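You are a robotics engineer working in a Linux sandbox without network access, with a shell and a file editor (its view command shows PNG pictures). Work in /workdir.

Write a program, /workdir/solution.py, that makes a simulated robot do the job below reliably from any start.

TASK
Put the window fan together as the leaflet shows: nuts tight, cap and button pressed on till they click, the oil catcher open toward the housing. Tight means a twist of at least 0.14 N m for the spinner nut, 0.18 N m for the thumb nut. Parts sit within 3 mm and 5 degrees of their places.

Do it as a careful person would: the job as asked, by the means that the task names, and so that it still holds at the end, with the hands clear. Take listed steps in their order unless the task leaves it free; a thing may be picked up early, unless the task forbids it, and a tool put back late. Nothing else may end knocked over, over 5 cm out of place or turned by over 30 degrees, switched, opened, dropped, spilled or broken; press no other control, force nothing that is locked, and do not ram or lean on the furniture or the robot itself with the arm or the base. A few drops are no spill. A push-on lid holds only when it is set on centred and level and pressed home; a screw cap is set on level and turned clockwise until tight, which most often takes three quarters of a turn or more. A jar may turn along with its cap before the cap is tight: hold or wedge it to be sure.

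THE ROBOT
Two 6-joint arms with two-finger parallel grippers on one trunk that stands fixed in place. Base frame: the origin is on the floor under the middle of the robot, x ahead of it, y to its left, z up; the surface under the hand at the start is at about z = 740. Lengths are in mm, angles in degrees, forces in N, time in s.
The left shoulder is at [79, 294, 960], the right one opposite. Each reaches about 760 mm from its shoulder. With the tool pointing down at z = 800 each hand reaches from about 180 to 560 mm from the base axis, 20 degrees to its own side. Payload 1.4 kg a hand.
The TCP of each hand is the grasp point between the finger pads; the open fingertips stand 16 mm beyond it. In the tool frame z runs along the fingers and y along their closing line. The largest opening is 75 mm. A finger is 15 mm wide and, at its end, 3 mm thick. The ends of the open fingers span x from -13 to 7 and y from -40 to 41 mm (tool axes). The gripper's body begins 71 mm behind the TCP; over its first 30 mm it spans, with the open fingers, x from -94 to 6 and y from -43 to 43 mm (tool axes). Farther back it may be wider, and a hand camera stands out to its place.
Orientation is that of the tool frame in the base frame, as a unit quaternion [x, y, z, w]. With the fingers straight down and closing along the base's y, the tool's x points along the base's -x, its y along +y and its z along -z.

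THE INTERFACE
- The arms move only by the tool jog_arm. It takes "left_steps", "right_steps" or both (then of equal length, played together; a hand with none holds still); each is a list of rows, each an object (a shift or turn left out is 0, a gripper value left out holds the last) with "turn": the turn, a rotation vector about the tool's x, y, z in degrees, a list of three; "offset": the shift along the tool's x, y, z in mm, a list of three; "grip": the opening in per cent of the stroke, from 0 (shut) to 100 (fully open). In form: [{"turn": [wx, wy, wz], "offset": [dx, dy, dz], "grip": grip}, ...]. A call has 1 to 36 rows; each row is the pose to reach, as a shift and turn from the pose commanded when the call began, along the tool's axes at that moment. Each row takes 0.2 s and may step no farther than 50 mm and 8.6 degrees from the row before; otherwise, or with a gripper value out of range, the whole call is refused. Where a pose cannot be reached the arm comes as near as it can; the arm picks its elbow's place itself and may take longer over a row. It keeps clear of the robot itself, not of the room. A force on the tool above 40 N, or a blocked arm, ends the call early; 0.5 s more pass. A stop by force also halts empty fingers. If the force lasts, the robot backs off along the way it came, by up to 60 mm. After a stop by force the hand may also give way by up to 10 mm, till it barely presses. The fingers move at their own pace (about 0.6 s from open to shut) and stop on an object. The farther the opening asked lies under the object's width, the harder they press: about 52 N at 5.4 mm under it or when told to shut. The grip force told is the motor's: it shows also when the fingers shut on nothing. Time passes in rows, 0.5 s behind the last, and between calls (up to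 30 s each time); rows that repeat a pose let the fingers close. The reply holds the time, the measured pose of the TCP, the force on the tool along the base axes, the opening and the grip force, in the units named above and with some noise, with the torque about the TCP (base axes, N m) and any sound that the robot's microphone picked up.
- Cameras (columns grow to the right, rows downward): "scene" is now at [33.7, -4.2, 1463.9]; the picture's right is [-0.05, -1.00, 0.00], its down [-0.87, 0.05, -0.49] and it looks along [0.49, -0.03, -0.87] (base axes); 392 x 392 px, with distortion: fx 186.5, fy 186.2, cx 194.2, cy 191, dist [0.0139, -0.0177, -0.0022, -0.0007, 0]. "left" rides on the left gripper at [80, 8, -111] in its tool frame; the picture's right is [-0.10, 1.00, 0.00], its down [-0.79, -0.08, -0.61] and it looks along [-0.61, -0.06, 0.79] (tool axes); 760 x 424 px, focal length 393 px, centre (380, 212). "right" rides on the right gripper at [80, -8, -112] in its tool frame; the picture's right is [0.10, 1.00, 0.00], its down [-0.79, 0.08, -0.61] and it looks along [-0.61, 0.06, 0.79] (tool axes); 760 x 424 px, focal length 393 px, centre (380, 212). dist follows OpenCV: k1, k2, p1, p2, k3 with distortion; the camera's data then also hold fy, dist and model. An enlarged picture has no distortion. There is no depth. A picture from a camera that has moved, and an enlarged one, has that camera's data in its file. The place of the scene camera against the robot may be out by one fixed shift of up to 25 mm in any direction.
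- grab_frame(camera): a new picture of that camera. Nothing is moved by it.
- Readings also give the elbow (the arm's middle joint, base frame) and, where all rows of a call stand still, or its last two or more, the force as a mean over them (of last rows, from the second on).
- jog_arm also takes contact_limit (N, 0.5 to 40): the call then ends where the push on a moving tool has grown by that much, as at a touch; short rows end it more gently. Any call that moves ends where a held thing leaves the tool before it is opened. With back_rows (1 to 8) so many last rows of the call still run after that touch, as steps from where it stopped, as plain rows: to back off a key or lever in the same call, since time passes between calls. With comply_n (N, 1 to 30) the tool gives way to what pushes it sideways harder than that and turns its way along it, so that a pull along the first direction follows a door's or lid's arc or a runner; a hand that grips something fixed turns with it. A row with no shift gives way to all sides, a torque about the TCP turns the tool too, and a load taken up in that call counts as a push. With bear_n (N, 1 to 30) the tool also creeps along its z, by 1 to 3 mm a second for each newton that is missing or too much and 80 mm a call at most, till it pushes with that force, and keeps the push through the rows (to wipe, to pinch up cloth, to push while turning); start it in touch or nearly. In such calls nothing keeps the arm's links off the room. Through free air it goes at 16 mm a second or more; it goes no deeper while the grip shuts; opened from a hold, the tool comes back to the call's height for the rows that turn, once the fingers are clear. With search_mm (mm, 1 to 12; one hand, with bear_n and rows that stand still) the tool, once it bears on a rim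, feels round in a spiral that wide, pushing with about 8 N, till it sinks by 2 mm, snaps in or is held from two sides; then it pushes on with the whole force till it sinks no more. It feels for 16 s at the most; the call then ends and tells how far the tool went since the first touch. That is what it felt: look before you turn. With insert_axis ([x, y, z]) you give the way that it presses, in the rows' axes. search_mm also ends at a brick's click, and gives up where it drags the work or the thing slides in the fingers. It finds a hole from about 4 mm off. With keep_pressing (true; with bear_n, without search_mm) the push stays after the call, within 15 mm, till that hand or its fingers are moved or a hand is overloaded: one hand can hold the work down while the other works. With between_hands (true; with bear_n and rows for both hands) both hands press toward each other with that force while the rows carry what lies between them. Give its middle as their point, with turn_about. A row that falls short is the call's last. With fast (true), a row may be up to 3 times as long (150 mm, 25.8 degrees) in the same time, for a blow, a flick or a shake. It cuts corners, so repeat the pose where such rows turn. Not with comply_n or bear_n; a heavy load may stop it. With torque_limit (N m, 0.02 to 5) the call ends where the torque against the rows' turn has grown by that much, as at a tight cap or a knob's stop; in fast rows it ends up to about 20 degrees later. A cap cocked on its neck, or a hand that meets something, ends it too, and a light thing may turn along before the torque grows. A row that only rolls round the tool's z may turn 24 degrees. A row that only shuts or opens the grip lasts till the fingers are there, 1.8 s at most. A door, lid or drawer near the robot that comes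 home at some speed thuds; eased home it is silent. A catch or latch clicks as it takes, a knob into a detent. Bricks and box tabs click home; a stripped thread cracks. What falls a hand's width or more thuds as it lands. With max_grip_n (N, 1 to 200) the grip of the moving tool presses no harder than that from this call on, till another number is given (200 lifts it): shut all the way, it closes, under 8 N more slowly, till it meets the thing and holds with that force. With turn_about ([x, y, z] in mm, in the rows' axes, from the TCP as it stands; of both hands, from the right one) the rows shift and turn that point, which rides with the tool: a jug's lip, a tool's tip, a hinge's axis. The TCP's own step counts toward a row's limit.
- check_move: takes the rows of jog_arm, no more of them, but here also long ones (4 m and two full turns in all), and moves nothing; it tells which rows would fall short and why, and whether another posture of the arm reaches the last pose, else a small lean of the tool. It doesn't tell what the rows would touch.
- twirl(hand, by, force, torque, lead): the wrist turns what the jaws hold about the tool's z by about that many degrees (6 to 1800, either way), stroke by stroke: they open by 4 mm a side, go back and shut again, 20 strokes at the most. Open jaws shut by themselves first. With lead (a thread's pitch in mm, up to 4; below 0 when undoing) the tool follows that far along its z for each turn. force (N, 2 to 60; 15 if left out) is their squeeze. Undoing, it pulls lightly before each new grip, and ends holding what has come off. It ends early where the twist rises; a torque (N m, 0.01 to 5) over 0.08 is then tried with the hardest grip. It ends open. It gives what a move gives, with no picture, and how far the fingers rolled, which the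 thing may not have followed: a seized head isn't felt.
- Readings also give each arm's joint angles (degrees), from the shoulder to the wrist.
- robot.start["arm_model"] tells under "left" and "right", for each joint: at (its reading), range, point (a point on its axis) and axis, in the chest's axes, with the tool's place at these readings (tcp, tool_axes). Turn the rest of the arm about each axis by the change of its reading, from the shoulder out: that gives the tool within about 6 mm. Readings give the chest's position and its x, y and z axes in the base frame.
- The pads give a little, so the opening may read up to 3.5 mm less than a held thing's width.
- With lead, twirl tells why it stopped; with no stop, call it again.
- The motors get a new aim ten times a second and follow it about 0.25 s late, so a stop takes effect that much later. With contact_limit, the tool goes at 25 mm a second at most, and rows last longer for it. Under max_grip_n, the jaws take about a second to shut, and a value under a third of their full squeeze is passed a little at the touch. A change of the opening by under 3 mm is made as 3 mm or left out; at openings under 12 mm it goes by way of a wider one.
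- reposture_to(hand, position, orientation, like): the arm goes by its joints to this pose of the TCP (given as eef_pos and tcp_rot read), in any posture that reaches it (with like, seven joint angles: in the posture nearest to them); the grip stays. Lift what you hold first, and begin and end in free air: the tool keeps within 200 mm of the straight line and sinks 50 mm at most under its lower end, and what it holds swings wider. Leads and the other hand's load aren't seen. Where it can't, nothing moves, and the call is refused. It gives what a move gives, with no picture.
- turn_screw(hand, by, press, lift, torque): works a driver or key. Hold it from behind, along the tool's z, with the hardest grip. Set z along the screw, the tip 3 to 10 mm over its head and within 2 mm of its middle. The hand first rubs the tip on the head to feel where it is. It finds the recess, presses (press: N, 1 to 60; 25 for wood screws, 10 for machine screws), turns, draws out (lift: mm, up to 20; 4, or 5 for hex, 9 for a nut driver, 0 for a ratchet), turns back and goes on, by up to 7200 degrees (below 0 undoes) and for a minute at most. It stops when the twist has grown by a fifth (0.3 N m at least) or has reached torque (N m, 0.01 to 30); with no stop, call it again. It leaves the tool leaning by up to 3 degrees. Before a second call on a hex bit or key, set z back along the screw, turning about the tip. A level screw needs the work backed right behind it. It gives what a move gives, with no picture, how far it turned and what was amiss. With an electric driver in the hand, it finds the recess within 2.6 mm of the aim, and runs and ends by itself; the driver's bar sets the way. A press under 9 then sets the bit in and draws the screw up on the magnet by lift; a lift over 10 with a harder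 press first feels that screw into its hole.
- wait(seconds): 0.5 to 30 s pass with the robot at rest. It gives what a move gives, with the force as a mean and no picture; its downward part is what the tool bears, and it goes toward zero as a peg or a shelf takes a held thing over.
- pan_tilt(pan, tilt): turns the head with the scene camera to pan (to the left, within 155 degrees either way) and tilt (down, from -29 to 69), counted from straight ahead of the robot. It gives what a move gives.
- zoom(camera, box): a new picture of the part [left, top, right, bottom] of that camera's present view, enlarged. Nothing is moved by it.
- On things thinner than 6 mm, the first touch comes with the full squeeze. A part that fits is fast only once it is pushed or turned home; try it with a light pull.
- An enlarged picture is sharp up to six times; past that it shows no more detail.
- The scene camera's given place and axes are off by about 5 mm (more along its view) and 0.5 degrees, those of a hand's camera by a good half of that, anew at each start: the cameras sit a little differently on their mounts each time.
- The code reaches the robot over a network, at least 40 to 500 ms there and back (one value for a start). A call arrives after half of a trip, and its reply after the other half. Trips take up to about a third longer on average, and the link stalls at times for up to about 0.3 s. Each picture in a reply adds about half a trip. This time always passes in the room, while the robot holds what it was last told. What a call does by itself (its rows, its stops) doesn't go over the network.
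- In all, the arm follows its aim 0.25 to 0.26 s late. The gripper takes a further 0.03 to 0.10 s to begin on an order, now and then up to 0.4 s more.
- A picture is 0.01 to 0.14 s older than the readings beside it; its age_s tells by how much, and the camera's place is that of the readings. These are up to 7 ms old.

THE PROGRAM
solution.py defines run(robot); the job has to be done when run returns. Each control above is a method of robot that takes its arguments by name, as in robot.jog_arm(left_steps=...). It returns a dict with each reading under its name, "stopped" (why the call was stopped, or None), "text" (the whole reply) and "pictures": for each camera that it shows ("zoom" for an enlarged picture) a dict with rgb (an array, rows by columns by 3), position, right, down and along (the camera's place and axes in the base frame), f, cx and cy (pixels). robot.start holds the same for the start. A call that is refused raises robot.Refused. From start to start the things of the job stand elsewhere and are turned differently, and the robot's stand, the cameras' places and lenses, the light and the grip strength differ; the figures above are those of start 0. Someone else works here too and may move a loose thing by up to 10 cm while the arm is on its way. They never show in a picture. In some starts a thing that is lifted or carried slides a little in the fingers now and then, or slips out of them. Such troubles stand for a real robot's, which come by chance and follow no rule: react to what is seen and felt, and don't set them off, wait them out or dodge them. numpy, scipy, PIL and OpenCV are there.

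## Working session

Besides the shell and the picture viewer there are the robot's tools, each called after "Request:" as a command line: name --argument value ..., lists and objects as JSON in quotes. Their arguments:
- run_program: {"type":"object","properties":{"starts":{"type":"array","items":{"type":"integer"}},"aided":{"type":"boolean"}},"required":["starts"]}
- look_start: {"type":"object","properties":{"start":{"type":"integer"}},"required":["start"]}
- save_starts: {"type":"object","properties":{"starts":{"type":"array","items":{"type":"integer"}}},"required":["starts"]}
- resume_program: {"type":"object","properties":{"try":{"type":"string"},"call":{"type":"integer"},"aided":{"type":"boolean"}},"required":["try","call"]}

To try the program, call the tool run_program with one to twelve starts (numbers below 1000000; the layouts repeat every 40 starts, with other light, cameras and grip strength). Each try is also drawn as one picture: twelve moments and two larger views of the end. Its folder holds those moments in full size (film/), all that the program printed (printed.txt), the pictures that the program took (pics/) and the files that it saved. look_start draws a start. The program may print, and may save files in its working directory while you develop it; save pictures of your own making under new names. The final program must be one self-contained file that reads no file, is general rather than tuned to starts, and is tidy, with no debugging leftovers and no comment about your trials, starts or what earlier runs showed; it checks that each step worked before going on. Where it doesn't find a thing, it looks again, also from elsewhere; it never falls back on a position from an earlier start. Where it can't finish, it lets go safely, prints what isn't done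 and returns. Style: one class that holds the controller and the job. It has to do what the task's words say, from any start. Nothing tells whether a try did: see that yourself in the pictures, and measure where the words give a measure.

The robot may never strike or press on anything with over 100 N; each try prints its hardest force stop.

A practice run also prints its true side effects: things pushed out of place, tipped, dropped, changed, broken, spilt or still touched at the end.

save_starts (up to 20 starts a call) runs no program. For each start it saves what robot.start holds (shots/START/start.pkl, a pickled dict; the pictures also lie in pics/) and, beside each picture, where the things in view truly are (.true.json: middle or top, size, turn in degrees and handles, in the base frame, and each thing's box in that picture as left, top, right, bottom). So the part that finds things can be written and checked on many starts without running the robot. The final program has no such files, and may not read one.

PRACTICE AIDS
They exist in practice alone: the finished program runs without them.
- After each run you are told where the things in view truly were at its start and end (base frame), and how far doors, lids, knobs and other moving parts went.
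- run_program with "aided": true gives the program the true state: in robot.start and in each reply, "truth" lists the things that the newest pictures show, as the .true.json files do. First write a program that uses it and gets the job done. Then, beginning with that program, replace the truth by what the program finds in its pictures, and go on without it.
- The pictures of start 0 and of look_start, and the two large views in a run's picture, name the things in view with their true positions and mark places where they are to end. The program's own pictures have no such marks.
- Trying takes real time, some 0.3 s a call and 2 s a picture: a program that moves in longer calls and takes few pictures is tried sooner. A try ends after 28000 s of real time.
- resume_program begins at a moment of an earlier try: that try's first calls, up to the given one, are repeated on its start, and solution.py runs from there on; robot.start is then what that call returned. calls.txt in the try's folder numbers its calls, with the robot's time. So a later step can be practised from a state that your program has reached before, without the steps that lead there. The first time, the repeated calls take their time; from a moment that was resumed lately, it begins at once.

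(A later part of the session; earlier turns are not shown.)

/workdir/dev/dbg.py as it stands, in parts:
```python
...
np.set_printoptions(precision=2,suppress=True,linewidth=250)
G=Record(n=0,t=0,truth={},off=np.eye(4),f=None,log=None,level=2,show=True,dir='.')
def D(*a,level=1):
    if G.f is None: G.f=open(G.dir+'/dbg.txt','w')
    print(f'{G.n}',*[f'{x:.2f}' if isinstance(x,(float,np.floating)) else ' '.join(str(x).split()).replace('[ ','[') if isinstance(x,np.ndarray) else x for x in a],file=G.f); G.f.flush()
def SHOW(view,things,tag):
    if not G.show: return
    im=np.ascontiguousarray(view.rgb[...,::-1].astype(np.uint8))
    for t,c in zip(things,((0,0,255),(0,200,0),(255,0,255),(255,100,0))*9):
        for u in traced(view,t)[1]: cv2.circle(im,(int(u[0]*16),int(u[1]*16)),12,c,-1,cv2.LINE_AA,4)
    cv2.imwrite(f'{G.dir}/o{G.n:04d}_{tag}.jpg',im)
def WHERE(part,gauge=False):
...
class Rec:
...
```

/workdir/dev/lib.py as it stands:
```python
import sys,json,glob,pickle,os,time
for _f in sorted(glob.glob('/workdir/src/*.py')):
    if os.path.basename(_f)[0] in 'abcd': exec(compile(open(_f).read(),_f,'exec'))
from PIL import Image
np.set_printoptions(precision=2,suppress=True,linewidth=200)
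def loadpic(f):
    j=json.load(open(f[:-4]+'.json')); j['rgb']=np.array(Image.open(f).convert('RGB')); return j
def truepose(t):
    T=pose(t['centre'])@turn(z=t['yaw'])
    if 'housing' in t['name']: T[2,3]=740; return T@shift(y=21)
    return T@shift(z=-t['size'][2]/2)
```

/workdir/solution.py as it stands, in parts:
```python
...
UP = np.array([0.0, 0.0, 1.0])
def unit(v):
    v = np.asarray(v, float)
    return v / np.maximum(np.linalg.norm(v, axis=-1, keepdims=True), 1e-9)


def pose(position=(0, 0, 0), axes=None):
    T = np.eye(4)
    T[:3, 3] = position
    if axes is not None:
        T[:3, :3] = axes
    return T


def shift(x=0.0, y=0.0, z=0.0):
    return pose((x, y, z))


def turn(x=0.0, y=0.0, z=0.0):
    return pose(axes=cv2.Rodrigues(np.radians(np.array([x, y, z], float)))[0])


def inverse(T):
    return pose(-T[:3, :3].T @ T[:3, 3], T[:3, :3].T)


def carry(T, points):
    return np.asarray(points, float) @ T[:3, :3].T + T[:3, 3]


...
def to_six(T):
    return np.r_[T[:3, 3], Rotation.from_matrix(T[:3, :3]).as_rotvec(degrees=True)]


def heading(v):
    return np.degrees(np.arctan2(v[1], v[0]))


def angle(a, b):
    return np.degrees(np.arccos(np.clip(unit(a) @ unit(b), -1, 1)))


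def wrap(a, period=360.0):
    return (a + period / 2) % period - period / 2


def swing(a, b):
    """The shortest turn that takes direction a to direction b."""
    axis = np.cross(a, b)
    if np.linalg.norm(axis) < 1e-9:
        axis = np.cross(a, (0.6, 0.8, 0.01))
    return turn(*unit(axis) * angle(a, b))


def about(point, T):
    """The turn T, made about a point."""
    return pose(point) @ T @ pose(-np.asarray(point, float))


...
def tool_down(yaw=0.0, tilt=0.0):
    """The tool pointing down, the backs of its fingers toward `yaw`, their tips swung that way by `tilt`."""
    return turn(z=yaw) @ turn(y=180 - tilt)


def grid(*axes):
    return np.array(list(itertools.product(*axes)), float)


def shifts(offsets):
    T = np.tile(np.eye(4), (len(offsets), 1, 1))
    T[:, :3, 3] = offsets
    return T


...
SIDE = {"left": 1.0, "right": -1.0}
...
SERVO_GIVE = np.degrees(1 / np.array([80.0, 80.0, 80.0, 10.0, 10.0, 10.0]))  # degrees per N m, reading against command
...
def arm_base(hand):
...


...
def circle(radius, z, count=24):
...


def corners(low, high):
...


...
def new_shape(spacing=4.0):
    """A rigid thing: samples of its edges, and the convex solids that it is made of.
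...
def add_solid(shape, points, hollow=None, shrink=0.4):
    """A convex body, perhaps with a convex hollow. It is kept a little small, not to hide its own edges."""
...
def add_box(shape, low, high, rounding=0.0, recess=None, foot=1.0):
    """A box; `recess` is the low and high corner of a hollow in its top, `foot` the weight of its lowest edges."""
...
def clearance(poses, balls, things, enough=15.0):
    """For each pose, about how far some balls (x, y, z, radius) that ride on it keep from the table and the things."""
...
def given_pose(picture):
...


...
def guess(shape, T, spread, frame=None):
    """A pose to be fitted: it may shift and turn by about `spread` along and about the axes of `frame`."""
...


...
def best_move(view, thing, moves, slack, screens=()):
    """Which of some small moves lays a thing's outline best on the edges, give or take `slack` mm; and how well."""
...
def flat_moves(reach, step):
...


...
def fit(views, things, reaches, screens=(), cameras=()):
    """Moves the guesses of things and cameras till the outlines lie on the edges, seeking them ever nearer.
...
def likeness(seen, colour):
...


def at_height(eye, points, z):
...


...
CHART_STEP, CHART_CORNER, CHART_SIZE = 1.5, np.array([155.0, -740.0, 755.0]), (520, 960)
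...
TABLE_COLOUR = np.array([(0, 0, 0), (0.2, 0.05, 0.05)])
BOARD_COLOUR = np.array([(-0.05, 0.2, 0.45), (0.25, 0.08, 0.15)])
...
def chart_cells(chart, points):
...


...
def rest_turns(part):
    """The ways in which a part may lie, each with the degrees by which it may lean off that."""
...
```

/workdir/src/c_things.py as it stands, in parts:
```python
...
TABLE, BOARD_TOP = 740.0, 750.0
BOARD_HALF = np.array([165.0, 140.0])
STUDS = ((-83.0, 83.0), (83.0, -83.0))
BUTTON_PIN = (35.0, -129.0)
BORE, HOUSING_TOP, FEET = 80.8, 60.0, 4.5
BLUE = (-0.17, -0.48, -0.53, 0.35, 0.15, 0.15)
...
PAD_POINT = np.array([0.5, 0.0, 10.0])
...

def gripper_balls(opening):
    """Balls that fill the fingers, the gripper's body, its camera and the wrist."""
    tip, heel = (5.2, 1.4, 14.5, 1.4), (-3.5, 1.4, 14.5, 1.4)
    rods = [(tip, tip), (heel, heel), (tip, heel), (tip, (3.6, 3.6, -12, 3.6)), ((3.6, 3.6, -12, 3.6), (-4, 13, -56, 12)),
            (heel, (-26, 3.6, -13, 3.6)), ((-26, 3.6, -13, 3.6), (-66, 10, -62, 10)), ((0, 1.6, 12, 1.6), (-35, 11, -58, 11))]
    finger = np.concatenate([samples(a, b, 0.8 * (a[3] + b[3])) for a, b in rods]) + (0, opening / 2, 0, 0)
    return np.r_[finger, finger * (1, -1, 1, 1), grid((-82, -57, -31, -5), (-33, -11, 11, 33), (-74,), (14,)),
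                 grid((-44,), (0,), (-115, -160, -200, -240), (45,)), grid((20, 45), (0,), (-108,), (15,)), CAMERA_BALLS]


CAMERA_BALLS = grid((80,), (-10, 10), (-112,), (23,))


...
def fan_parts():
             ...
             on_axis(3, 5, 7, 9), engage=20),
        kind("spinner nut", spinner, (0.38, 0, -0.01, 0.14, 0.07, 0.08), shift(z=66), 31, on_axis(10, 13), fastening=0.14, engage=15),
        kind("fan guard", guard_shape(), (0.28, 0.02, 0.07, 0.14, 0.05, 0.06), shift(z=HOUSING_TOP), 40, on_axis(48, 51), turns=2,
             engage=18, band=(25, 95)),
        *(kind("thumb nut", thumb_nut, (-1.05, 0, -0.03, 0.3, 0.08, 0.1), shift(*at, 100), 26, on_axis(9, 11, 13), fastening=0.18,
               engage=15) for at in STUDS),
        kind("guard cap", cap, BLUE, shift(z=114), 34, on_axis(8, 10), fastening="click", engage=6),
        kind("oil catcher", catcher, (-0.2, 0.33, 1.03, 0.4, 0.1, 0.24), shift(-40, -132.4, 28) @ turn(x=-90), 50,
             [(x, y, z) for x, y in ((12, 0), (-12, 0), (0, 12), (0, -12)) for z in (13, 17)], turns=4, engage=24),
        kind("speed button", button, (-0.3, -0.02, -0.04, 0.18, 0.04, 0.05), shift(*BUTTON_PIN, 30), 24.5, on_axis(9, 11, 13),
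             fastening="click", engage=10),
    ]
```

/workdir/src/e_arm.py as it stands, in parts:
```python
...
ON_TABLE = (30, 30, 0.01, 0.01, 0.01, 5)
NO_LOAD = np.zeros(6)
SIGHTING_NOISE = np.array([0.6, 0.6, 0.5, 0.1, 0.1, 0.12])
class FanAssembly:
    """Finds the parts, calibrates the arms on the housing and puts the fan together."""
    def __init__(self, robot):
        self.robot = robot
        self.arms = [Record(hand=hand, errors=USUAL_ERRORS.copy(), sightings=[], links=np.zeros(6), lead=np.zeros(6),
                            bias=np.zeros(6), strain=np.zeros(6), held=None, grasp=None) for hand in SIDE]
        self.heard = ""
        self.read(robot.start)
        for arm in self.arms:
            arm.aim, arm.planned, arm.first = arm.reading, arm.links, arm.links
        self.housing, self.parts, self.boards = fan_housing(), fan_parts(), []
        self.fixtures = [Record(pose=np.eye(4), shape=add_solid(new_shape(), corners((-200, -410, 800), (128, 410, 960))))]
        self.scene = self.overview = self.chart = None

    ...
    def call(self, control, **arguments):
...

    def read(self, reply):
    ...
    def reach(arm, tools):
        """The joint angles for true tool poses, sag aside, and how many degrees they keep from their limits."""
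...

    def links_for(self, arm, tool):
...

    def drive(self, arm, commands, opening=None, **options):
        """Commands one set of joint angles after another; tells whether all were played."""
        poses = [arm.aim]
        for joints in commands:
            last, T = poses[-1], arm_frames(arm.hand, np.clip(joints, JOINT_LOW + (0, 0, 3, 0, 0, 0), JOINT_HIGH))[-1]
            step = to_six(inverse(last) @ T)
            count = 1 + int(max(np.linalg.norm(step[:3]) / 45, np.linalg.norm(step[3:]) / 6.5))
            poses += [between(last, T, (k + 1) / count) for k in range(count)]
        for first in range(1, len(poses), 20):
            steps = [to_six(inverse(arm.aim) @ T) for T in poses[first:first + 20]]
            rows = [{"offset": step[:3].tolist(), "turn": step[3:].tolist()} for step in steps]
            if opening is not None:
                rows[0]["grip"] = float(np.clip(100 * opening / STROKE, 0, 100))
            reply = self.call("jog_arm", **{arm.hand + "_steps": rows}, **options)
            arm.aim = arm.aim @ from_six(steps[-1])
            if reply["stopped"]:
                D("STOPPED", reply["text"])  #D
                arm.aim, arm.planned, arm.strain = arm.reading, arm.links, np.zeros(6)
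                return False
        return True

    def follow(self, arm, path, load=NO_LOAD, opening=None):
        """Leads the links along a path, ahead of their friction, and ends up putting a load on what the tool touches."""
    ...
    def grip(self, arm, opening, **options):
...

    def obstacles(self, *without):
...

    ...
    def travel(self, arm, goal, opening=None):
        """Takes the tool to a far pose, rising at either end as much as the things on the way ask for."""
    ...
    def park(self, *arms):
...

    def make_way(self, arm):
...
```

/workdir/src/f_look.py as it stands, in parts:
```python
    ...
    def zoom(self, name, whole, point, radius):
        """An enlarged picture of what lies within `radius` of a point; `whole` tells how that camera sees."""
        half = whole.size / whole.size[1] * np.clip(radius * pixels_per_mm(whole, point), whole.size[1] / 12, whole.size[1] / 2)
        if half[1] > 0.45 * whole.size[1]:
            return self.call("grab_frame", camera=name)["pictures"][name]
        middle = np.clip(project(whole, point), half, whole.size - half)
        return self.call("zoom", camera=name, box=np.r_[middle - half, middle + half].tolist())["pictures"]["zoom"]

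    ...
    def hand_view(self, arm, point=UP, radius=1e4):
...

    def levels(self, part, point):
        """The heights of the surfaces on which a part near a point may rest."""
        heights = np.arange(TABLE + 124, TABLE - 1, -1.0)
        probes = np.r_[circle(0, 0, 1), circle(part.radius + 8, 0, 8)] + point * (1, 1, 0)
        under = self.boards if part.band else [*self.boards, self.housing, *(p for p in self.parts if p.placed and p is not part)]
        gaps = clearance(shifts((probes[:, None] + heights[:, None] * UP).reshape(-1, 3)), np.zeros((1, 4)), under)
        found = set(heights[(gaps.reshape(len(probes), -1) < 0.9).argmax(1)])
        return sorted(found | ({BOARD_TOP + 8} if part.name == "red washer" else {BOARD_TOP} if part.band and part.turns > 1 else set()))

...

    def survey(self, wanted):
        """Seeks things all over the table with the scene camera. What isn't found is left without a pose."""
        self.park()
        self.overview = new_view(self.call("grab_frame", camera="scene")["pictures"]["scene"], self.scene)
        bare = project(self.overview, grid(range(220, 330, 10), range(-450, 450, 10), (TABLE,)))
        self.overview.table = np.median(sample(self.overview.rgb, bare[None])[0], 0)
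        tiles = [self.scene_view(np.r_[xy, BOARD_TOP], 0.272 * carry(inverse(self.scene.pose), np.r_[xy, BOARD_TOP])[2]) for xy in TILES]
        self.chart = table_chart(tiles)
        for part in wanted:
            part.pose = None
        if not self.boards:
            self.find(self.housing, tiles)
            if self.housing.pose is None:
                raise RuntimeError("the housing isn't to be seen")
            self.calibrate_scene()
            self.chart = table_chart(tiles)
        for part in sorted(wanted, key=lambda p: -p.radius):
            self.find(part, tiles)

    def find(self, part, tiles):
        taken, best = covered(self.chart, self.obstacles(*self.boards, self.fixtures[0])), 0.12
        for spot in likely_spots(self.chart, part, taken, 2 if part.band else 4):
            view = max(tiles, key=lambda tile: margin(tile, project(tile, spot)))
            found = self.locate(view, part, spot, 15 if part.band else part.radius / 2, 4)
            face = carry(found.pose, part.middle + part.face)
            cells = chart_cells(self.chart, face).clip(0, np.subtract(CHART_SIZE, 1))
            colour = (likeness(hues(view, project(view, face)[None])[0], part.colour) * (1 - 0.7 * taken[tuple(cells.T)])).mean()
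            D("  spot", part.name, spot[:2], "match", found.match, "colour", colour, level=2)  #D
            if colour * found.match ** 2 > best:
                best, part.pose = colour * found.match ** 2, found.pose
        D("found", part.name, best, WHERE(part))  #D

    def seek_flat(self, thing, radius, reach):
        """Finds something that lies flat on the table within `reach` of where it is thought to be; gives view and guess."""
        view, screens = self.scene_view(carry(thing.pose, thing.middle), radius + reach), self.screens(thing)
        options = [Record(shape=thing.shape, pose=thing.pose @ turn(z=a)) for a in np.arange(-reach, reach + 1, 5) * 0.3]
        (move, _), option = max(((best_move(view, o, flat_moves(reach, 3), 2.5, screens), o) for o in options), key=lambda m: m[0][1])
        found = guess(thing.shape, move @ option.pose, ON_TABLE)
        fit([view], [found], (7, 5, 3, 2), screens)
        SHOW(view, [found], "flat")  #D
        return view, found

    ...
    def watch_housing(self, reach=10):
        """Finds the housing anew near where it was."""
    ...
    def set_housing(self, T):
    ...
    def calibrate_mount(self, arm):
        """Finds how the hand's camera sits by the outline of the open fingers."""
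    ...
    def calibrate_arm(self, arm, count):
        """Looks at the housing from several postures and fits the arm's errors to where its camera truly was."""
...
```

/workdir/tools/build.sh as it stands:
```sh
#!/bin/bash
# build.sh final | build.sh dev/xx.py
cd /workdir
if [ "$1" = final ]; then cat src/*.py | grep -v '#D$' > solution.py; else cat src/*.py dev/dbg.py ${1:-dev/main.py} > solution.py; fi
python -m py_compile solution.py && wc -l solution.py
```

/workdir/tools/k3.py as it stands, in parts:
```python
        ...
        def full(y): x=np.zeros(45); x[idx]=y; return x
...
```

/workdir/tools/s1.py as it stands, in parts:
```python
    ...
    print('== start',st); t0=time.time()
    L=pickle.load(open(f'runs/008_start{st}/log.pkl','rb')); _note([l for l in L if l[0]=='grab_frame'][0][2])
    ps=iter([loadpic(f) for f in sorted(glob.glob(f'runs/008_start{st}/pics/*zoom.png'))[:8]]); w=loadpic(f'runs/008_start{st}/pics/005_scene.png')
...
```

```bash
cd /workdir
python - <<'E'
s=open('src/c_things.py').read()
s=s.replace('80.8, 60.0, 4.5','80.8, 60.0, 5.0')
s=s.replace('def gripper_balls(opening):','def gripper_balls(opening):')
s=s.replace('''grid((-82, -57, -31, -5), (-33, -11, 11, 33), (-74,), (14,)),
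                 grid((-44,), (0,), (-115, -160, -200, -240), (45,)), grid((20, 45), (0,), (-108,), (15,)), CAMERA_BALLS]


CAMERA_BALLS = grid((80,), (-10, 10), (-112,), (23,))
''','''grid((-80, -55, -30, -5), (-33, -11, 11, 33), (-72,), (14,)),
                 grid((-91,), range(-40, 41, 10), (-58,), (5,)), grid((-44,), (0,), (-115, -160, -200, -240), (45,)),
                 grid((20, 45), (0,), (-108,), (15,)), grid((80,), (-8, 8), (-112,), (14,)), np.c_[camera, np.full(len(camera), 3)]]
''').replace('''    return np.r_[finger, finger''','''    camera = carry(shift(80, 0, -112) @ turn(y=-37.7), grid((-11, 11), (-21, -7, 7, 21), (-12, 12)))
    return np.r_[finger, finger''')
s=s.replace('[(x, y, z) for x, y in ((12, 0), (-12, 0), (0, 12), (0, -12)) for z in (13, 17)]','grid((-11, 0, 11), (0,), (13,))')
open('src/c_things.py','w').write(s)
s=open('src/e_arm.py').read()
s=s.replace('''        self.fixtures = [Record(pose=np.eye(4), shape=add_solid(new_shape(), corners((-200, -410, 800), (128, 410, 960))))]
''','''        trunk = add_solid(new_shape(), corners((-200, -410, 700), (148, 410, 875)))
        self.fixtures = [Record(pose=np.eye(4), shape=add_solid(trunk, corners((-200, -60, 875), (60, 60, 1500))))]
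''').replace('D("STOPPED", reply["text"])','D("STOPPED", reply["stopped"])')
open('src/e_arm.py','w').write(s)
s=open('src/f_look.py').read()
a=s.index('    def levels'); b=s.index('    def survey')
s=s[:a]+'''    def levels(self, part, point, radius):
        """The heights of the surfaces within `radius` of a point."""
        heights = np.arange(TABLE + 130, TABLE - 1, -1.0)
        probes = circle(radius, 0, 8) + point * (1, 1, 0)
        under = [*self.boards, self.housing, *(other for other in self.parts if other.placed)]
        gaps = clearance(shifts((probes[:, None] + heights[:, None] * UP).reshape(-1, 3)), np.zeros((1, 4)),
                         [thing for thing in under if thing is not part])
        return set(heights[(gaps.reshape(len(probes), -1) < 0.5).argmax(1)])

    def rests(self, part, point):
        """The poses in which a part may lie where the scene camera sees a point, each with how far it may lean."""
        eye = self.scene.pose[:3, 3]
        flat = {level for level in self.levels(part, point, part.radius + 30) | self.levels(part, point, 3)
                if level in self.levels(part, at_height(eye, point, level + part.middle[2]), 5)} or {TABLE}
        flat |= {BOARD_TOP + 8} if part.name == "red washer" else set()
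        uneven = self.levels(part, point, part.radius + 6)
        for lying, lean in rest_turns(part):
            leaning = 0.01 < abs(lying[2, 2]) < 0.999
            for level in sorted(uneven)[:-1][:1] if leaning else flat:
                middle = at_height(eye, point, level - carry(lying, part.body - part.middle)[:, 2].min())
                yield pose(middle) @ lying @ pose(-part.middle), lean

    def locate(self, view, part, rests, reach, tries):
        """Tries some poses of a part, shifted by up to `reach`, on a view; gives the best guess."""
        screens, moves, guesses = self.screens(part), flat_moves(reach, reach / 6), []
        for T, lean in rests:
            move, score = best_move(view, Record(shape=part.shape, pose=T), moves, reach / 8, screens)
            spread = (reach, reach, 0.01 if part is self.housing else 1.5, lean, lean, 10)
            guesses.append((score, guess(part.shape, move @ T, spread, pose(carry(move @ T, part.middle)))))
        upright = max(guesses, key=lambda g: g[0] + (g[1].pose[2, 2] > 0.999))
        guesses = [g[1] for g in sorted(guesses, key=lambda g: -g[0] - (g is upright))[:tries]]
        for option in guesses:
            fit([view], [option], np.array([5, 3, 2, 1.2, 0.8]) * (1.5 if part.band else 1), screens)
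        guesses.sort(key=lambda g: -g.support * (1.0 if g.pose[2, 2] > 0.99 else 0.9))
        if view.size[0] > 400: D("  options", *[f"{angle(g.pose[:3, 2], UP):.0f}/{heading(g.pose[:3, 2]):.0f}:{g.support:.0f},{g.match:.2f}" for g in guesses])  #D
        return guesses[0]

'''+s[b:]
s=s.replace('self.locate(view, part, spot, 15','self.locate(view, part, self.rests(part, spot), 15')
s=s.replace('''    def seek_flat(self''','''    def inspect(self, arm, part):
        """Looks closely at a lying part with a hand's camera; tells whether it is about where it was."""
        middle = carry(part.pose, part.middle)
        view = self.hand_view(arm, middle, 45 if part.name == "fan wheel" else 1.5 * part.radius + 14)
        rests = [(part.pose, 3.0)] if part.band else self.rests(part, middle)
        found = self.locate(view, part, rests, 12 if part.name == "fan wheel" else 8, 8)
        SHOW(view, [found], "inspect")  #D
        if found.match > 0.55:
            part.pose = like(part, found.pose, part.pose)
        D("inspect", part.name, found.match, WHERE(part))  #D
        return found.match > 0.55

    def held_guess(self, arm):
        return guess(arm.held.shape, arm.held.pose, (4, 0.7, 4, 2, 10, 2), arm.tool @ pose(PAD_POINT))

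    def measure_grasp(self, arm):
        """Sees how a part sits in the fingers; tells whether it is still there."""
        part = arm.held
        view, screens = self.hand_view(arm, carry(part.pose, part.middle), 1.3 * part.radius + 10), self.screens(part)[:2]
        options = [self.held_guess(arm) for _ in range(3)]
        for option, tilt in zip(options, (0, -12, 12)):
            option.first = option.pose = option.frame @ turn(y=tilt) @ inverse(option.frame) @ option.pose
            fit([view], [option], (6, 4, 2.5, 1.5, 1, 0.6), screens)
        found = max(options, key=lambda g: g.support)
        SHOW(view, [found], "held")  #D
        D("held", part.name, found.match, to_six(inverse(found.frame) @ found.pose @ inverse(part.pose) @ found.frame), arm.opening)  #D
        if found.match > 0.5:
            part.pose, arm.grasp = found.pose, inverse(arm.tool) @ found.pose
        return found.match > 0.5

    def sight_seat(self, arm):
        """Sees the held part and the housing together; gives the pose of the part's seat as this arm knows it."""
        part = arm.held
        mouth = carry(self.housing.pose @ part.seat, part.middle * (part.turns == 4)) + UP * part.engage
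        views = [self.hand_view(arm)]
        if not part.band:
            views.append(self.hand_view(arm, (mouth + carry(part.pose, part.middle)) / 2, part.radius + 24))
        housing, held = guess(self.housing.shape, self.housing.pose, (3, 3, 0.7, 0.2, 0.2, 1), pose(mouth)), self.held_guess(arm)
        fit(views, [housing, held], (5, 3, 2, 1.2, 0.7), self.screens(self.housing, part))
        for k, view in enumerate(views): SHOW(view, [housing, held], f"seat{k}")  #D
        D("seat", part.name, "housing", housing.match, housing.seen, housing.step, "held", held.match, held.step)  #D
        if held.match > 0.45:
            part.pose, arm.grasp = held.pose, inverse(arm.tool) @ held.pose
        return (housing.pose if housing.match > 0.5 else self.housing.pose) @ part.seat

    def seek_flat(self''')
open('src/f_look.py','w').write(s)
s=open('src/c_things.py').read()
s+='''def like(part, T, model):
    """Of the poses in which a part looks as in T, the one that is turned most like `model`."""
    twist = heading(T[:3, :3].T @ swing(model[:3, 2], T[:3, 2])[:3, :3] @ model[:3, 0])
    return T @ turn(z=twist if part.turns > 4 else twist - wrap(twist, 360 / part.turns))


def grasps_of(part):
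    """Tool poses in a part's frame, by grip point, tilt, turn under which the part looks the same, and other turn."""
    yaws = np.array([turn(z=a) for a in range(0, 360, 90 if part.turns == 4 else 10)]).reshape(part.turns, -1, 4, 4)
    tilts = np.array([tool_down(0, tilt) @ pose(-PAD_POINT) for tilt in range(-180, 180, 5)])
    return yaws @ (shifts(part.grips)[:, None] @ tilts)[:, :, None, None]


def way_off(tools):
    """The upward direction in which open fingers leave what lies between them."""
    closing = tools[..., :3, 1]
    return unit(UP - closing * closing[..., 2:])


'''
open('src/c_things.py','w').write(s)
E
cat > src/g_plan.py <<'E'
    # ------------------------------------------------------------ choosing grasps

    def awkwardness(self, arm, tools, opening, things, rise):
        """A cost for each tool pose, reached from `rise` above: it grows with lean, and near joint limits and things."""
        shape, tools = tools.shape[:-2], tools.reshape(-1, 4, 4)
        cost = np.full(len(tools), np.inf)
        keep = np.flatnonzero((tools[:, 2, 2] < -0.45) & (np.abs(tools[:, 2, 1]) < 0.55))
        low = tools[keep]
        high = shifts(rise * way_off(low)) @ low
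        spare = np.minimum(self.reach(arm, low)[1], self.reach(arm, high)[1])
        keep, low, high, spare = (a[spare > 6] for a in (keep, low, high, spare))
        gap = clearance(low, gripper_balls(opening), things, 5.0)
        keep, low, high, spare, gap = (a[gap > 0.8] for a in (keep, low, high, spare, gap))
        gap = np.minimum(gap, clearance(high, gripper_balls(opening), self.fixtures, 5.0)).clip(0.01)
        lean = np.degrees(np.arccos(-low[:, 2, 2].clip(-1, 1)))
        cost[keep] = (lean / 30) ** 2 + lean / 60 + 8 * np.abs(low[:, 2, 1]) + 12 / spare + 3 / gap
        return cost.reshape(shape)

    def station(self, part, T, seated=False):
        """For a pose of a part: what each way of holding it costs there, by arm, and the tool pose that does so."""
        tools, things = T @ grasps_of(part), [*self.obstacles(part), Record(shape=part.shape, pose=T)]
        opening, rise = (part.width + 8, part.engage + 22) if seated else (part.width + 12, 35)
        cost = np.array([self.awkwardness(arm, tools, opening, things, rise) for arm in self.arms])
        cost += 0.12 * (part.grips[:, 2] - part.grips[:, 2].min())[:, None, None, None]
        if seated and isinstance(part.fastening, float):
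            cost = np.mean([np.roll(cost, k, 3) for k in range(7)], 0)
        best = cost.argmin(3)[:, :, :, None]
        return Record(cost=np.take_along_axis(cost, best, 3) * (2 if seated and part.fastening else 1), seated=seated,
                      tools=np.take_along_axis(tools[None], best[..., None, None], 3))

    def free_spots(self, part):
        """Where a part may be put down: one place near it and one that both arms reach."""
        spots, size = [], np.linalg.norm(part.body[:, :2], axis=1).max()
        bare = cv2.blur(np.maximum(*(likeness(self.chart.hues, colour) for colour in (TABLE_COLOUR, BOARD_COLOUR))), (41, 41))
        points = grid(range(230, 520, 30), range(-480, 481, 30), (BOARD_TOP + 6,))
        rim = np.r_[circle(size, 0), circle(size / 2, 0, 12), circle(0, 0, 1)]
        room = clearance(shifts(points + 100 * UP), np.c_[rim, np.zeros(len(rim))],
                         [Record(shape=t.shape, pose=shift(z=100) @ t.pose) for t in self.obstacles(part, *self.boards)], 70)
        for point, free in zip(points[room > 20], room[room > 20]):
            inside = max((BOARD_HALF - np.abs(carry(inverse(board.pose), point)[:2])).min() for board in self.boards)
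            if inside > 45 or inside < -part.radius - 25 and bare[tuple(chart_cells(self.chart, point))] > 0.3:
                spots.append((np.r_[point[:2], BOARD_TOP if inside > 0 else TABLE], 70 - min(free, 1.5 * abs(inside))))
        def stretch(spot):
            return [max(0, abs(np.linalg.norm((spot - arm_base(hand))[:2]) - 330) - 50) for hand in SIDE]
        for trouble in (lambda spot: min(stretch(spot)) + 0.2 * np.linalg.norm(spot - part.pose[:3, 3]), lambda spot: max(stretch(spot))):
            if spots:
                yield min(spots, key=lambda s: trouble(s[0]) + 2 * s[1])[0]

    def plan(self, part):
        """The next carry of a part: to its seat or, to take it anew, to a free spot. Gives the arm and both tool poses."""
        start, goal = self.station(part, part.pose), self.station(part, self.housing.pose @ part.seat, True)
        best, stations = ((start.cost + goal.cost).min(), goal), []
        upright = [turn(z=a) for a in range(0, 360 // part.turns, 45)]
        for lyings, good in ((upright, 11), ([] if part.band else [turn(z=a) @ turn(y=90) for a in range(0, 360, 45)], 40)):
            if best[0] < good:
                break
            for spot, lying in itertools.product(self.free_spots(part), lyings):
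                middle = spot - UP * carry(lying, part.body - part.middle)[:, 2].min()
                stations.append(self.station(part, pose(middle) @ lying @ pose(-part.middle)))
            drops = [self.leaning(station) for station in stations] if not part.band else stations
            rest = np.array([(station.cost + goal.cost).min() for station in stations])
            rest = [min(own, *((station.cost + drop.cost).min() + other for drop, other in zip(drops, rest)))
                    for station, own in zip(stations, rest)]
            best = min([best, *(((start.cost + drop.cost).min() + own, drop) for drop, own in zip(drops, rest))], key=lambda b: b[0])
        D("plan", part.name, best[0], "direct", (start.cost + goal.cost).min(), "pick", start.cost.min(), "place", goal.cost.min(), best[1].seated)  #D
        if not np.isfinite(best[0]):
            return None
        way = np.unravel_index((start.cost + best[1].cost).argmin(), start.cost.shape)
        D("  way", self.arms[way[0]].hand, part.grips[way[1]], way[2] * 5 - 180, self.reach(self.arms[way[0]], start.tools[way])[0], self.reach(self.arms[way[0]], best[1].tools[way])[0])  #D
        return Record(arm=self.arms[way[0]], grasp=inverse(part.pose) @ start.tools[way], end=best[1].tools[way], seated=best[1].seated)

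    @staticmethod
    def leaning(station):
        """The same station for a small part that may be let go leaning a little, and settles by itself."""
        costs = np.array([np.roll(station.cost, k, 2) + abs(k) for k in range(-2, 3)])
        tools, best = np.array([np.roll(station.tools, k, 2) for k in range(-2, 3)]), costs.argmin(0)[None]
        return Record(cost=costs.min(0), tools=np.take_along_axis(tools, best[..., None, None], 0)[0], seated=False)

E
cat > src/h_work.py <<'E'
    # ------------------------------------------------------------ handling

    def trim(self, arm, goal, gain=0.7):
        """Shifts the arm's aim against what keeps the tool off the upright line through `goal`; gives its height there."""
        height = (carry(arm.tool, PAD_POINT) - carry(goal, PAD_POINT))[2]
        arm.bias = (arm.bias + gain * (self.links_for(arm, shift(z=height) @ goal) - arm.links)).clip(-3, 3)
        return height

    def settle(self, arm, goal, points=PAD_POINT, within=0.7):
        """Takes the tool to a pose, and some points that ride on it to within `within` mm of their places sideways."""
        for _ in range(5):
            self.move(arm, goal, pace=5)
            miss = np.linalg.norm((carry(arm.tool, points) - carry(goal, points))[..., :2], axis=-1).max()
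            if miss < within:
                break
            self.trim(arm, goal)
        D("  settle", _, miss)  #D

    def shove(self, arm, way, length, force, bearing=0.0):
        """Moves the tool against a drag, which it takes to be `force` at first, while it bears down with `bearing`."""
        start, done = arm.tool, 0.0
        for _ in range(int(length / 8) + 8):
            ahead = min(done + 20, length)
            if not self.move(arm, pose(way * ahead) @ start, np.r_[force * way - bearing * UP, 0, 0, 0], 5):
                break
            done = way @ (carry(arm.tool, PAD_POINT) - carry(start, PAD_POINT))
            force = np.clip(force + 0.15 * (ahead - done), 0, 22)
            D("  shove", done, force, arm.links - arm.planned)  #D
            if done > length - 3:
                break
        self.move(arm, pose(way * done) @ start)
        return done

    def draw_housing(self, goal):
        """Draws the housing to a place by the near wall of its bore, with the shut fingers as a hook."""
        middle = carry(self.housing.pose, UP * (HOUSING_TOP - 20))
        way = np.r_[goal - middle[:2], 0]
        length, way = np.linalg.norm(way), unit(way)
        hooks = np.array([pose(middle + way * out) @ tool_down(heading(-way) + yaw, tilt)
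                          for out, yaw, tilt in grid((35, 45, 55), range(-40, 41, 10), range(0, 50, 5))])
        costs = np.array([self.awkwardness(arm, hooks, 14, self.obstacles(), 50)
                          + 0.3 * self.awkwardness(arm, pose(way * (length + 15)) @ hooks, 14, self.fixtures, 50) for arm in self.arms])
        if not np.isfinite(costs.min()):
            raise RuntimeError("the housing is out of reach")
        arm, hook = (options[k] for options, k in zip((self.arms, hooks), np.unravel_index(costs.argmin(), costs.shape)))
        slack = np.argmax(clearance(shifts(np.outer(range(50), way)) @ hook, gripper_balls(14), [self.housing]) < 0)
        D("hook", arm.hand, costs.min(), self.reach(arm, hook)[0], slack)  #D
        self.make_way(arm)
        self.travel(arm, shift(z=45) @ hook, 14)
        self.move(arm, hook)
        self.move(arm, pose(way * (slack + 2)) @ hook, pace=4)
        done = self.shove(arm, way, length, 6.0)
        self.set_housing(pose(way * done) @ self.housing.pose)
        self.move(arm, pose(way * done) @ hook)
        self.move(arm, pose(way * done + 60 * UP) @ hook)
        self.park()
        self.watch_housing(40)

    def pick(self, part):
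        """Takes a part up; gives the plan for carrying it, or None if it didn't come."""
        for _ in range(5):
            plan = self.plan(part)
            if not plan:
                return None
            arm, before = plan.arm, part.pose
            self.make_way(arm)
            tool = before @ plan.grasp
            self.travel(arm, pose(35 * way_off(tool)) @ tool, part.width + 14)
            if not self.inspect(arm, part):
                part.pose = None
                return None
            change = to_six(inverse(tool) @ part.pose @ plan.grasp)
            if np.linalg.norm(change[:3]) < 15 and np.linalg.norm(change[3:]) < 8:
                break
        tool = part.pose @ plan.grasp
        self.settle(arm, pose(14 * way_off(tool)) @ tool, within=1.5)
        self.settle(arm, tool, within=1.5)
        self.grip(arm, 0)
        D("gripped", part.name, arm.opening, to_six(inverse(tool) @ arm.tool))  #D
        arm.held, arm.grasp = part, inverse(tool) @ pose(tool[:3, 3] - arm.tool[:3, 3]) @ part.pose
        arm.grasp[1, 3] = inverse(plan.grasp)[1, 3]
        if self.holds(arm):
            self.move(arm, shift(z=25) @ tool, pace=5)
        if self.holds(arm) and self.measure_grasp(arm):
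            return plan
        self.move(arm, tool, pace=5)
        self.let_go(arm)
        part.pose = None
        return None

    @staticmethod
    def holds(arm):
        return max(arm.held.width - 5, 0.6) < arm.opening < arm.held.width + 3

    def let_go(self, arm, rise=35):
        """Opens the fingers a little and draws them off upward."""
        part, tool = arm.held, arm.tool
        self.move(arm, tool)
        arm.held = None
        self.grip(arm, part.width + 9)
        self.move(arm, pose(rise * way_off(tool)) @ tool, pace=6)

    def put_down(self, arm, tool):
        self.travel(arm, shift(z=20) @ tool)
        self.move(arm, shift(z=-3) @ tool, pace=4)
        self.let_go(arm)

    def wiggle(self, arm, tool, radius, twist=0.0):
        """Circles round a pose, turning to and fro."""
        middle = carry(tool, PAD_POINT)
        path = [about(middle, turn(z=twist * size * np.sin(1.5 * a))) for size, a in zip(WIGGLE, np.arange(len(WIGGLE)) * 0.8)]
        path = [shift(radius * size * np.cos(0.8 * k), radius * size * np.sin(0.8 * k)) @ T @ tool for k, (size, T) in enumerate(zip(WIGGLE, path))]
        self.follow(arm, [self.links_for(arm, T) for T in path])

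    def lower(self, arm, goal, mouth, floor):
        """Lowers a held part from over `mouth` to `floor` (heights over `goal`), feeling round where it catches."""
        height, wiggles = self.trim(arm, goal, 0), iter((2, 4, 6, 8))
        aim = height
        while height > floor:
            aim = max(aim - (4 if height > mouth - 5 else 14), min(height - 9, floor - 3) if height < floor + 8 else floor - 2)
            self.move(arm, shift(z=aim) @ goal, pace=3)
            before, height = height, self.trim(arm, goal, 0.5 if height > mouth - 3 else 0.2)
            D("  lower", aim, height, to_six(inverse(goal @ arm.grasp) @ arm.held.pose))  #D
            if height > max(floor, aim + 7, before - 1):
                radius = next(wiggles, None)
                if radius is None or not self.holds(arm):
                    return False
                aim = height - 7
                self.wiggle(arm, shift(z=aim) @ goal, radius, radius / 2 * (arm.held.turns < 5))
                height = self.trim(arm, goal, 0)
                D("  wiggle", radius, height)  #D
        return True

    def set_on(self, arm, tool):
        """Sets the held part on its seat; gives the tool's pose for the part fully home, or None."""
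        part = arm.held
        mouth = np.c_[STUDS, (37, 37)] if part.turns == 2 else corners((-25, -25, 0), (25, 25, 26)) if part.turns == 4 else np.zeros((1, 3))
        seat = self.housing.pose @ part.seat
        goal = like(part, seat, tool @ arm.grasp) @ inverse(arm.grasp)
        self.travel(arm, shift(z=part.engage + 20) @ goal)
        for _ in range(3):
            for height in (20, 5):
                self.move(arm, shift(z=part.engage + height) @ goal, pace=5)
                if not self.holds(arm):
                    return None
                self.trim(arm, goal)
                goal = like(part, self.sight_seat(arm), goal @ arm.grasp) @ inverse(arm.grasp)
            self.settle(arm, shift(z=part.engage + 3) @ goal, carry(arm.grasp, mouth))
            if self.lower(arm, goal, part.engage, part.engage - 2.5 if part.fastening else 1.5):
                return goal
        return None

    def press(self, arm, goal):
        """Presses the held part down, ever harder, till it clicks."""
        self.heard = ""
        for force in (6, 12, 18, 23, 27, 31):
            height = self.trim(arm, goal, 0.3)
            self.follow(arm, [self.links_for(arm, shift(z=height - 2) @ goal)] * 4, np.r_[-force * UP, 0, 0, 0])
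            D("  press", force, to_six(inverse(goal @ arm.grasp) @ arm.held.pose))  #D
            if "click" in self.heard:
                break
        self.follow(arm, [self.links_for(arm, shift(z=self.trim(arm, goal, 0)) @ goal)] * 4)
        return "click" in self.heard

E
sed -i 's/^NO_LOAD = np.zeros(6)/NO_LOAD = np.zeros(6)\nWIGGLE = np.r_[0.4, 0.8, np.ones(14), 0.6, 0.3, 0]/' src/e_arm.py
python - <<'E'
s=open('/workdir/dev/dbg.py').read()
s=s.replace("dir='.')","dir='.',replay=False)")
s+='''def begin(robot):
    s=FanAssembly(robot if G.replay else Rec(robot)); G.s=s
    s.call("pan_tilt",pan=0,tilt=60)
    p=s.call("grab_frame",camera="scene")["pictures"]["scene"]
    s.scene=guess(None,given_pose(p),(.01,.01,15,.6,.6,.01))
    s.survey(s.parts)
    for arm in s.arms:
        s.calibrate_mount(arm); s.calibrate_arm(arm,5)
    return s
'''
open('/workdir/dev/dbg.py','w').write(s)
E
cat > dev/t2.py <<'E'
def screw(s,arm,goal,limit):
    part=arm.held; c=carry(goal@arm.grasp,(0,0,0)); total=0
    ang=np.arange(-240,241,10); T=np.array([about(c,turn(z=a))@goal for a in ang]); ok=np.isfinite(s.awkwardness(arm,T,part.width+8,s.obstacles(part),part.engage))
    lo=hi=24
    while lo>0 and ok[lo-1]: lo-=1
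    while hi<48 and ok[hi+1]: hi+=1
    lo,hi=ang[lo],ang[hi]; D('range',lo,hi); a=0
    at=lambda a,h:shift(z=h)@about(c,turn(z=a))@goal
    for k in range(12):
        while a>lo:
            h=s.trim(arm,at(a,0),0); a=max(lo,a-15); s.move(arm,at(a,h-4)); total+=15
            dq=s.links_for(arm,at(a-1,h))-s.links_for(arm,at(a,h)); tq=((arm.planned-arm.links)/SERVO_GIVE)@dq
            D('  turn',total,'h',s.trim(arm,at(a,0),0),'T',tq,arm.planned-arm.links,arm.opening)
            if tq>limit: s.let_go(arm); return
        arm.held=None; s.move(arm,at(a,h)); s.grip(arm,part.width+9); s.follow(arm,[s.links_for(arm,at(b,h)) for b in np.arange(a,hi+1,5)]); a=hi; s.grip(arm,0); arm.held=part
    s.let_go(arm)
def run(robot):
  try:
    s=begin(robot)
    s.draw_housing(np.array([355,s.fixtures[1].pose[1,3]]))
    for arm in s.arms: s.calibrate_arm(arm,3)
    for part in s.parts:
        for k in range(3):
            if part.pose is None: s.survey([part])
            plan=s.pick(part)
            if not plan: continue
            arm=plan.arm
            if not plan.seated: s.put_down(arm,plan.end); continue
            goal=s.set_on(arm,plan.end)
            if goal is None: D('FAILED',part.name); s.let_go(arm)
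            elif part.fastening=='click': s.press(arm,goal); s.let_go(arm)
            elif part.fastening: screw(s,arm,goal,.35)
            else: s.let_go(arm,part.engage+15)
            part.placed=True; s.set_housing(s.housing.pose)
            v=s.hand_view(arm); SHOW(v,[part],'done'); s.call("grab_frame",camera="scene"); D('DONE',part.name,WHERE(part),'t',G.t)
            break
    s.park(); s.watch_housing()
  except Exception: D(_tb.format_exc())
E
cat > tools/replay.py <<'E'
# replay.py rundir [stop call] : runs ./solution.py (or SOL=) on the logged replies; debug goes to tmp/rp
import sys,pickle,os,cv2,numpy as np
class End(BaseException): pass
def entries(run):
    with open(run+'/log.pkl','rb') as f:
        while True:
            try: yield pickle.load(f)
            except (EOFError,pickle.UnpicklingError): return
def unpack(r):
    for v in r['pictures'].values(): v['rgb']=cv2.imdecode(np.frombuffer(v['rgb'],np.uint8),1)
    return r
def replay(run,stop=10**9,sol=None,show=True):
    g={}; sol=sol or os.environ.get('SOL','/workdir/solution.py'); exec(compile(open(sol).read(),sol,'exec'),g); G=g['G']; G.replay=True; G.show=show; G.dir='/workdir/tmp/rp'; os.system('rm -rf /workdir/tmp/rp; mkdir -p /workdir/tmp/rp'); it=entries(run)
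    class R:
        class Refused(Exception): pass
        start=unpack(next(it)[2])
        def __getattr__(s,name):
            def f(**kw):
                G.n+=1; e=next(it,None)
                if e is None or e[0]!=name or G.n>stop: print('replay ends at',G.n,name,e and e[0]); raise End()
                if isinstance(e[2],str): raise s.Refused(e[2])
                g['_note'](e[2]); return unpack(e[2])
            return f
    g['_note'](R.start)
    try: g['run'](R())
    except End: pass
    return g
if __name__=='__main__': replay(sys.argv[1],*map(int,sys.argv[2:]))
E
tools/build.sh dev/t2.py
cat > tools/dry.py <<'E'
# planner dry run on the true layouts
exec(open('/workdir/dev/lib.py').read())
exec(compile(''.join(open(f).read() for f in sorted(glob.glob('/workdir/src/[e-y]*.py'))),'cls','exec')); exec(open('/workdir/dev/dbg.py').read()); G.f=sys.stdout; G.dir='tmp'
def setup(st,hx=355):
    L=pickle.load(open(f'runs/008_start{st}/log.pkl','rb')); tr=[l for l in L if l[0]=='grab_frame'][0][2]['truth']
    s=FanAssembly(Record(start=L[3][2])); used=[]
    for p in s.parts:
        t=[t for t in tr if t['name']==p.name and not any(t is u for u in used)][0]; used.append(t)
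        p.pose=pose(t['centre'])@turn(z=t['yaw'])@turn(x=(90-t['tilt']) if p.turns==4 else t['tilt'] if t['tilt']>80 else 0)@pose(-p.middle)
    w=s.parts[3].pose[:3,3]; bs=add_box(new_shape(6.0),(*-BOARD_HALF,0),(*BOARD_HALF,10),1.0)
    s.boards=[Record(shape=bs,pose=shift(w[0]-110,w[1]+105-k,740)) for k in (0,570)]
    s.housing.pose=shift(z=5)@truepose(tr[0]); s.housing.pose[:2,3]=hx,w[1]-180
    s.chart=Record(hues=np.zeros(CHART_SIZE+(3,)),eye=np.array([34,0,1464.]))
    return s
if __name__=='__main__':
  for st in map(int,sys.argv[2:]):
    s=setup(st,float(sys.argv[1])); print('==',st,s.housing.pose[:2,3]); G.f=open('/dev/null','w')
    for p in s.parts:
        t0=time.time(); rec=[]; D=lambda *a,**k:rec.append(a); pl=s.plan(p); a=rec[0]
        print(f"{p.name.split()[-1][:4]} {a[2]:.0f}({a[6]:.0f},{a[8]:.0f}){'' if a[9] else 'R'}"+(f" {rec[1][1][0]}{rec[1][3]}" if pl else '')+(f' {time.time()-t0:.0f}s' if time.time()-t0>2 else ''),end=' | ')
    print()
E
export OMP_NUM_THREADS=1; python tools/dry.py 355 0 1 2 7 9 10 15 19
```

```text
1468 solution.py
== 0 [355. -45.]
spac 3(1,1) l0 | ring 5(3,1) l-10 | whee 3(1,2) l0 | wash 7(4,1) l35 | nut 3(1,2) r0 | guar 4(2,2) r15 | nut 7(2,3) r15 | nut 4(1,2) r0 | cap 4(1,2) r0 | catc inf(1,inf) | butt 7(1,4) r0 | 
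== 1 [355. -91.]
spac 3(1,1) l0 | ring 5(3,1) l-10 | whee 4(1,1) l0 | wash 8(4,1) l40 | nut 3(1,2) r0 | guar 5(3,2) r25 | nut 5(1,3) r10 | nut 13(2,2)R r-35 | cap 4(1,2) r0 | catc inf(1,inf) | butt 6(1,4) r-5 | 
== 2 [355.  55.]
spac 3(1,1) l0 | ring 4(2,1) l0 | whee 3(1,2) l0 | wash 6(3,1) l35 | nut 4(1,2) r0 | guar 5(3,2) r25 | nut 6(2,3) l15 | nut 4(1,2) r0 | cap 6(2,2) r10 | catc inf(1,inf) | butt 7(1,4) r0 | 
== 7 [355. -95.]
spac 3(1,1) r0 | ring 3(2,1) l0 | whee 4(1,1) l0 | wash 7(4,1) l40 | nut 3(1,2) r0 | guar 5(3,2) r-15 | nut 4(1,2) r0 | nut 15(1,3)R r-40 | cap 4(1,2) r0 | catc 4(1,1)R l-85 | butt 4(1,3) r0 | 
== 9 [ 355. -145.]
spac 5(2,1) l20 | ring 5(2,1) l-10 | whee 3(1,1) r0 | wash 9(4,1) l45 | nut 3(1,2) r0 | guar 5(3,2) r25 | nut 5(2,3) r10 | nut 4(1,2) r0 | cap 4(1,2) r0 | catc inf(1,inf) | butt 6(1,4) r-10 | 
== 10 [ 355. -145.]
spac 4(1,1) l-10 | ring 9(5,1) l45 | whee 5(2,1) l-10 | wash 9(4,1) l45 | nut 3(1,2) r0 | guar 8(4,2) r40 | nut 4(1,2) r0 | nut 5(1,3) r0 | cap 4(1,2) r0 | catc 2(1,1) r-90 | butt 4(1,3) r0 | 
== 15 [355. -95.]
spac 3(1,1) l0 | ring 8(4,1) l40 | whee 4(2,1) l0 | wash 11(6,1) l55 | nut 3(1,2) r0 | guar 11(5,2) r50 | nut 5(1,3) r10 | nut 4(1,2) r0 | cap 4(1,2) r0 | catc inf(1,inf) | butt 19(1,4)R r65 | 
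== 19 [355.  37.]
spac 3(1,1) l0 | ring 8(4,1) l35 | whee 3(2,2) l0 | wash inf(inf,1) 4s | nut 5(2,2) r10 | guar 8(4,2) r40 | nut 9(1,3) r30 | nut 4(1,2) r0 | cap 5(1,3) r0 | catc 7(1,3)R l100 | butt 6(1,4) r-5 | 
```

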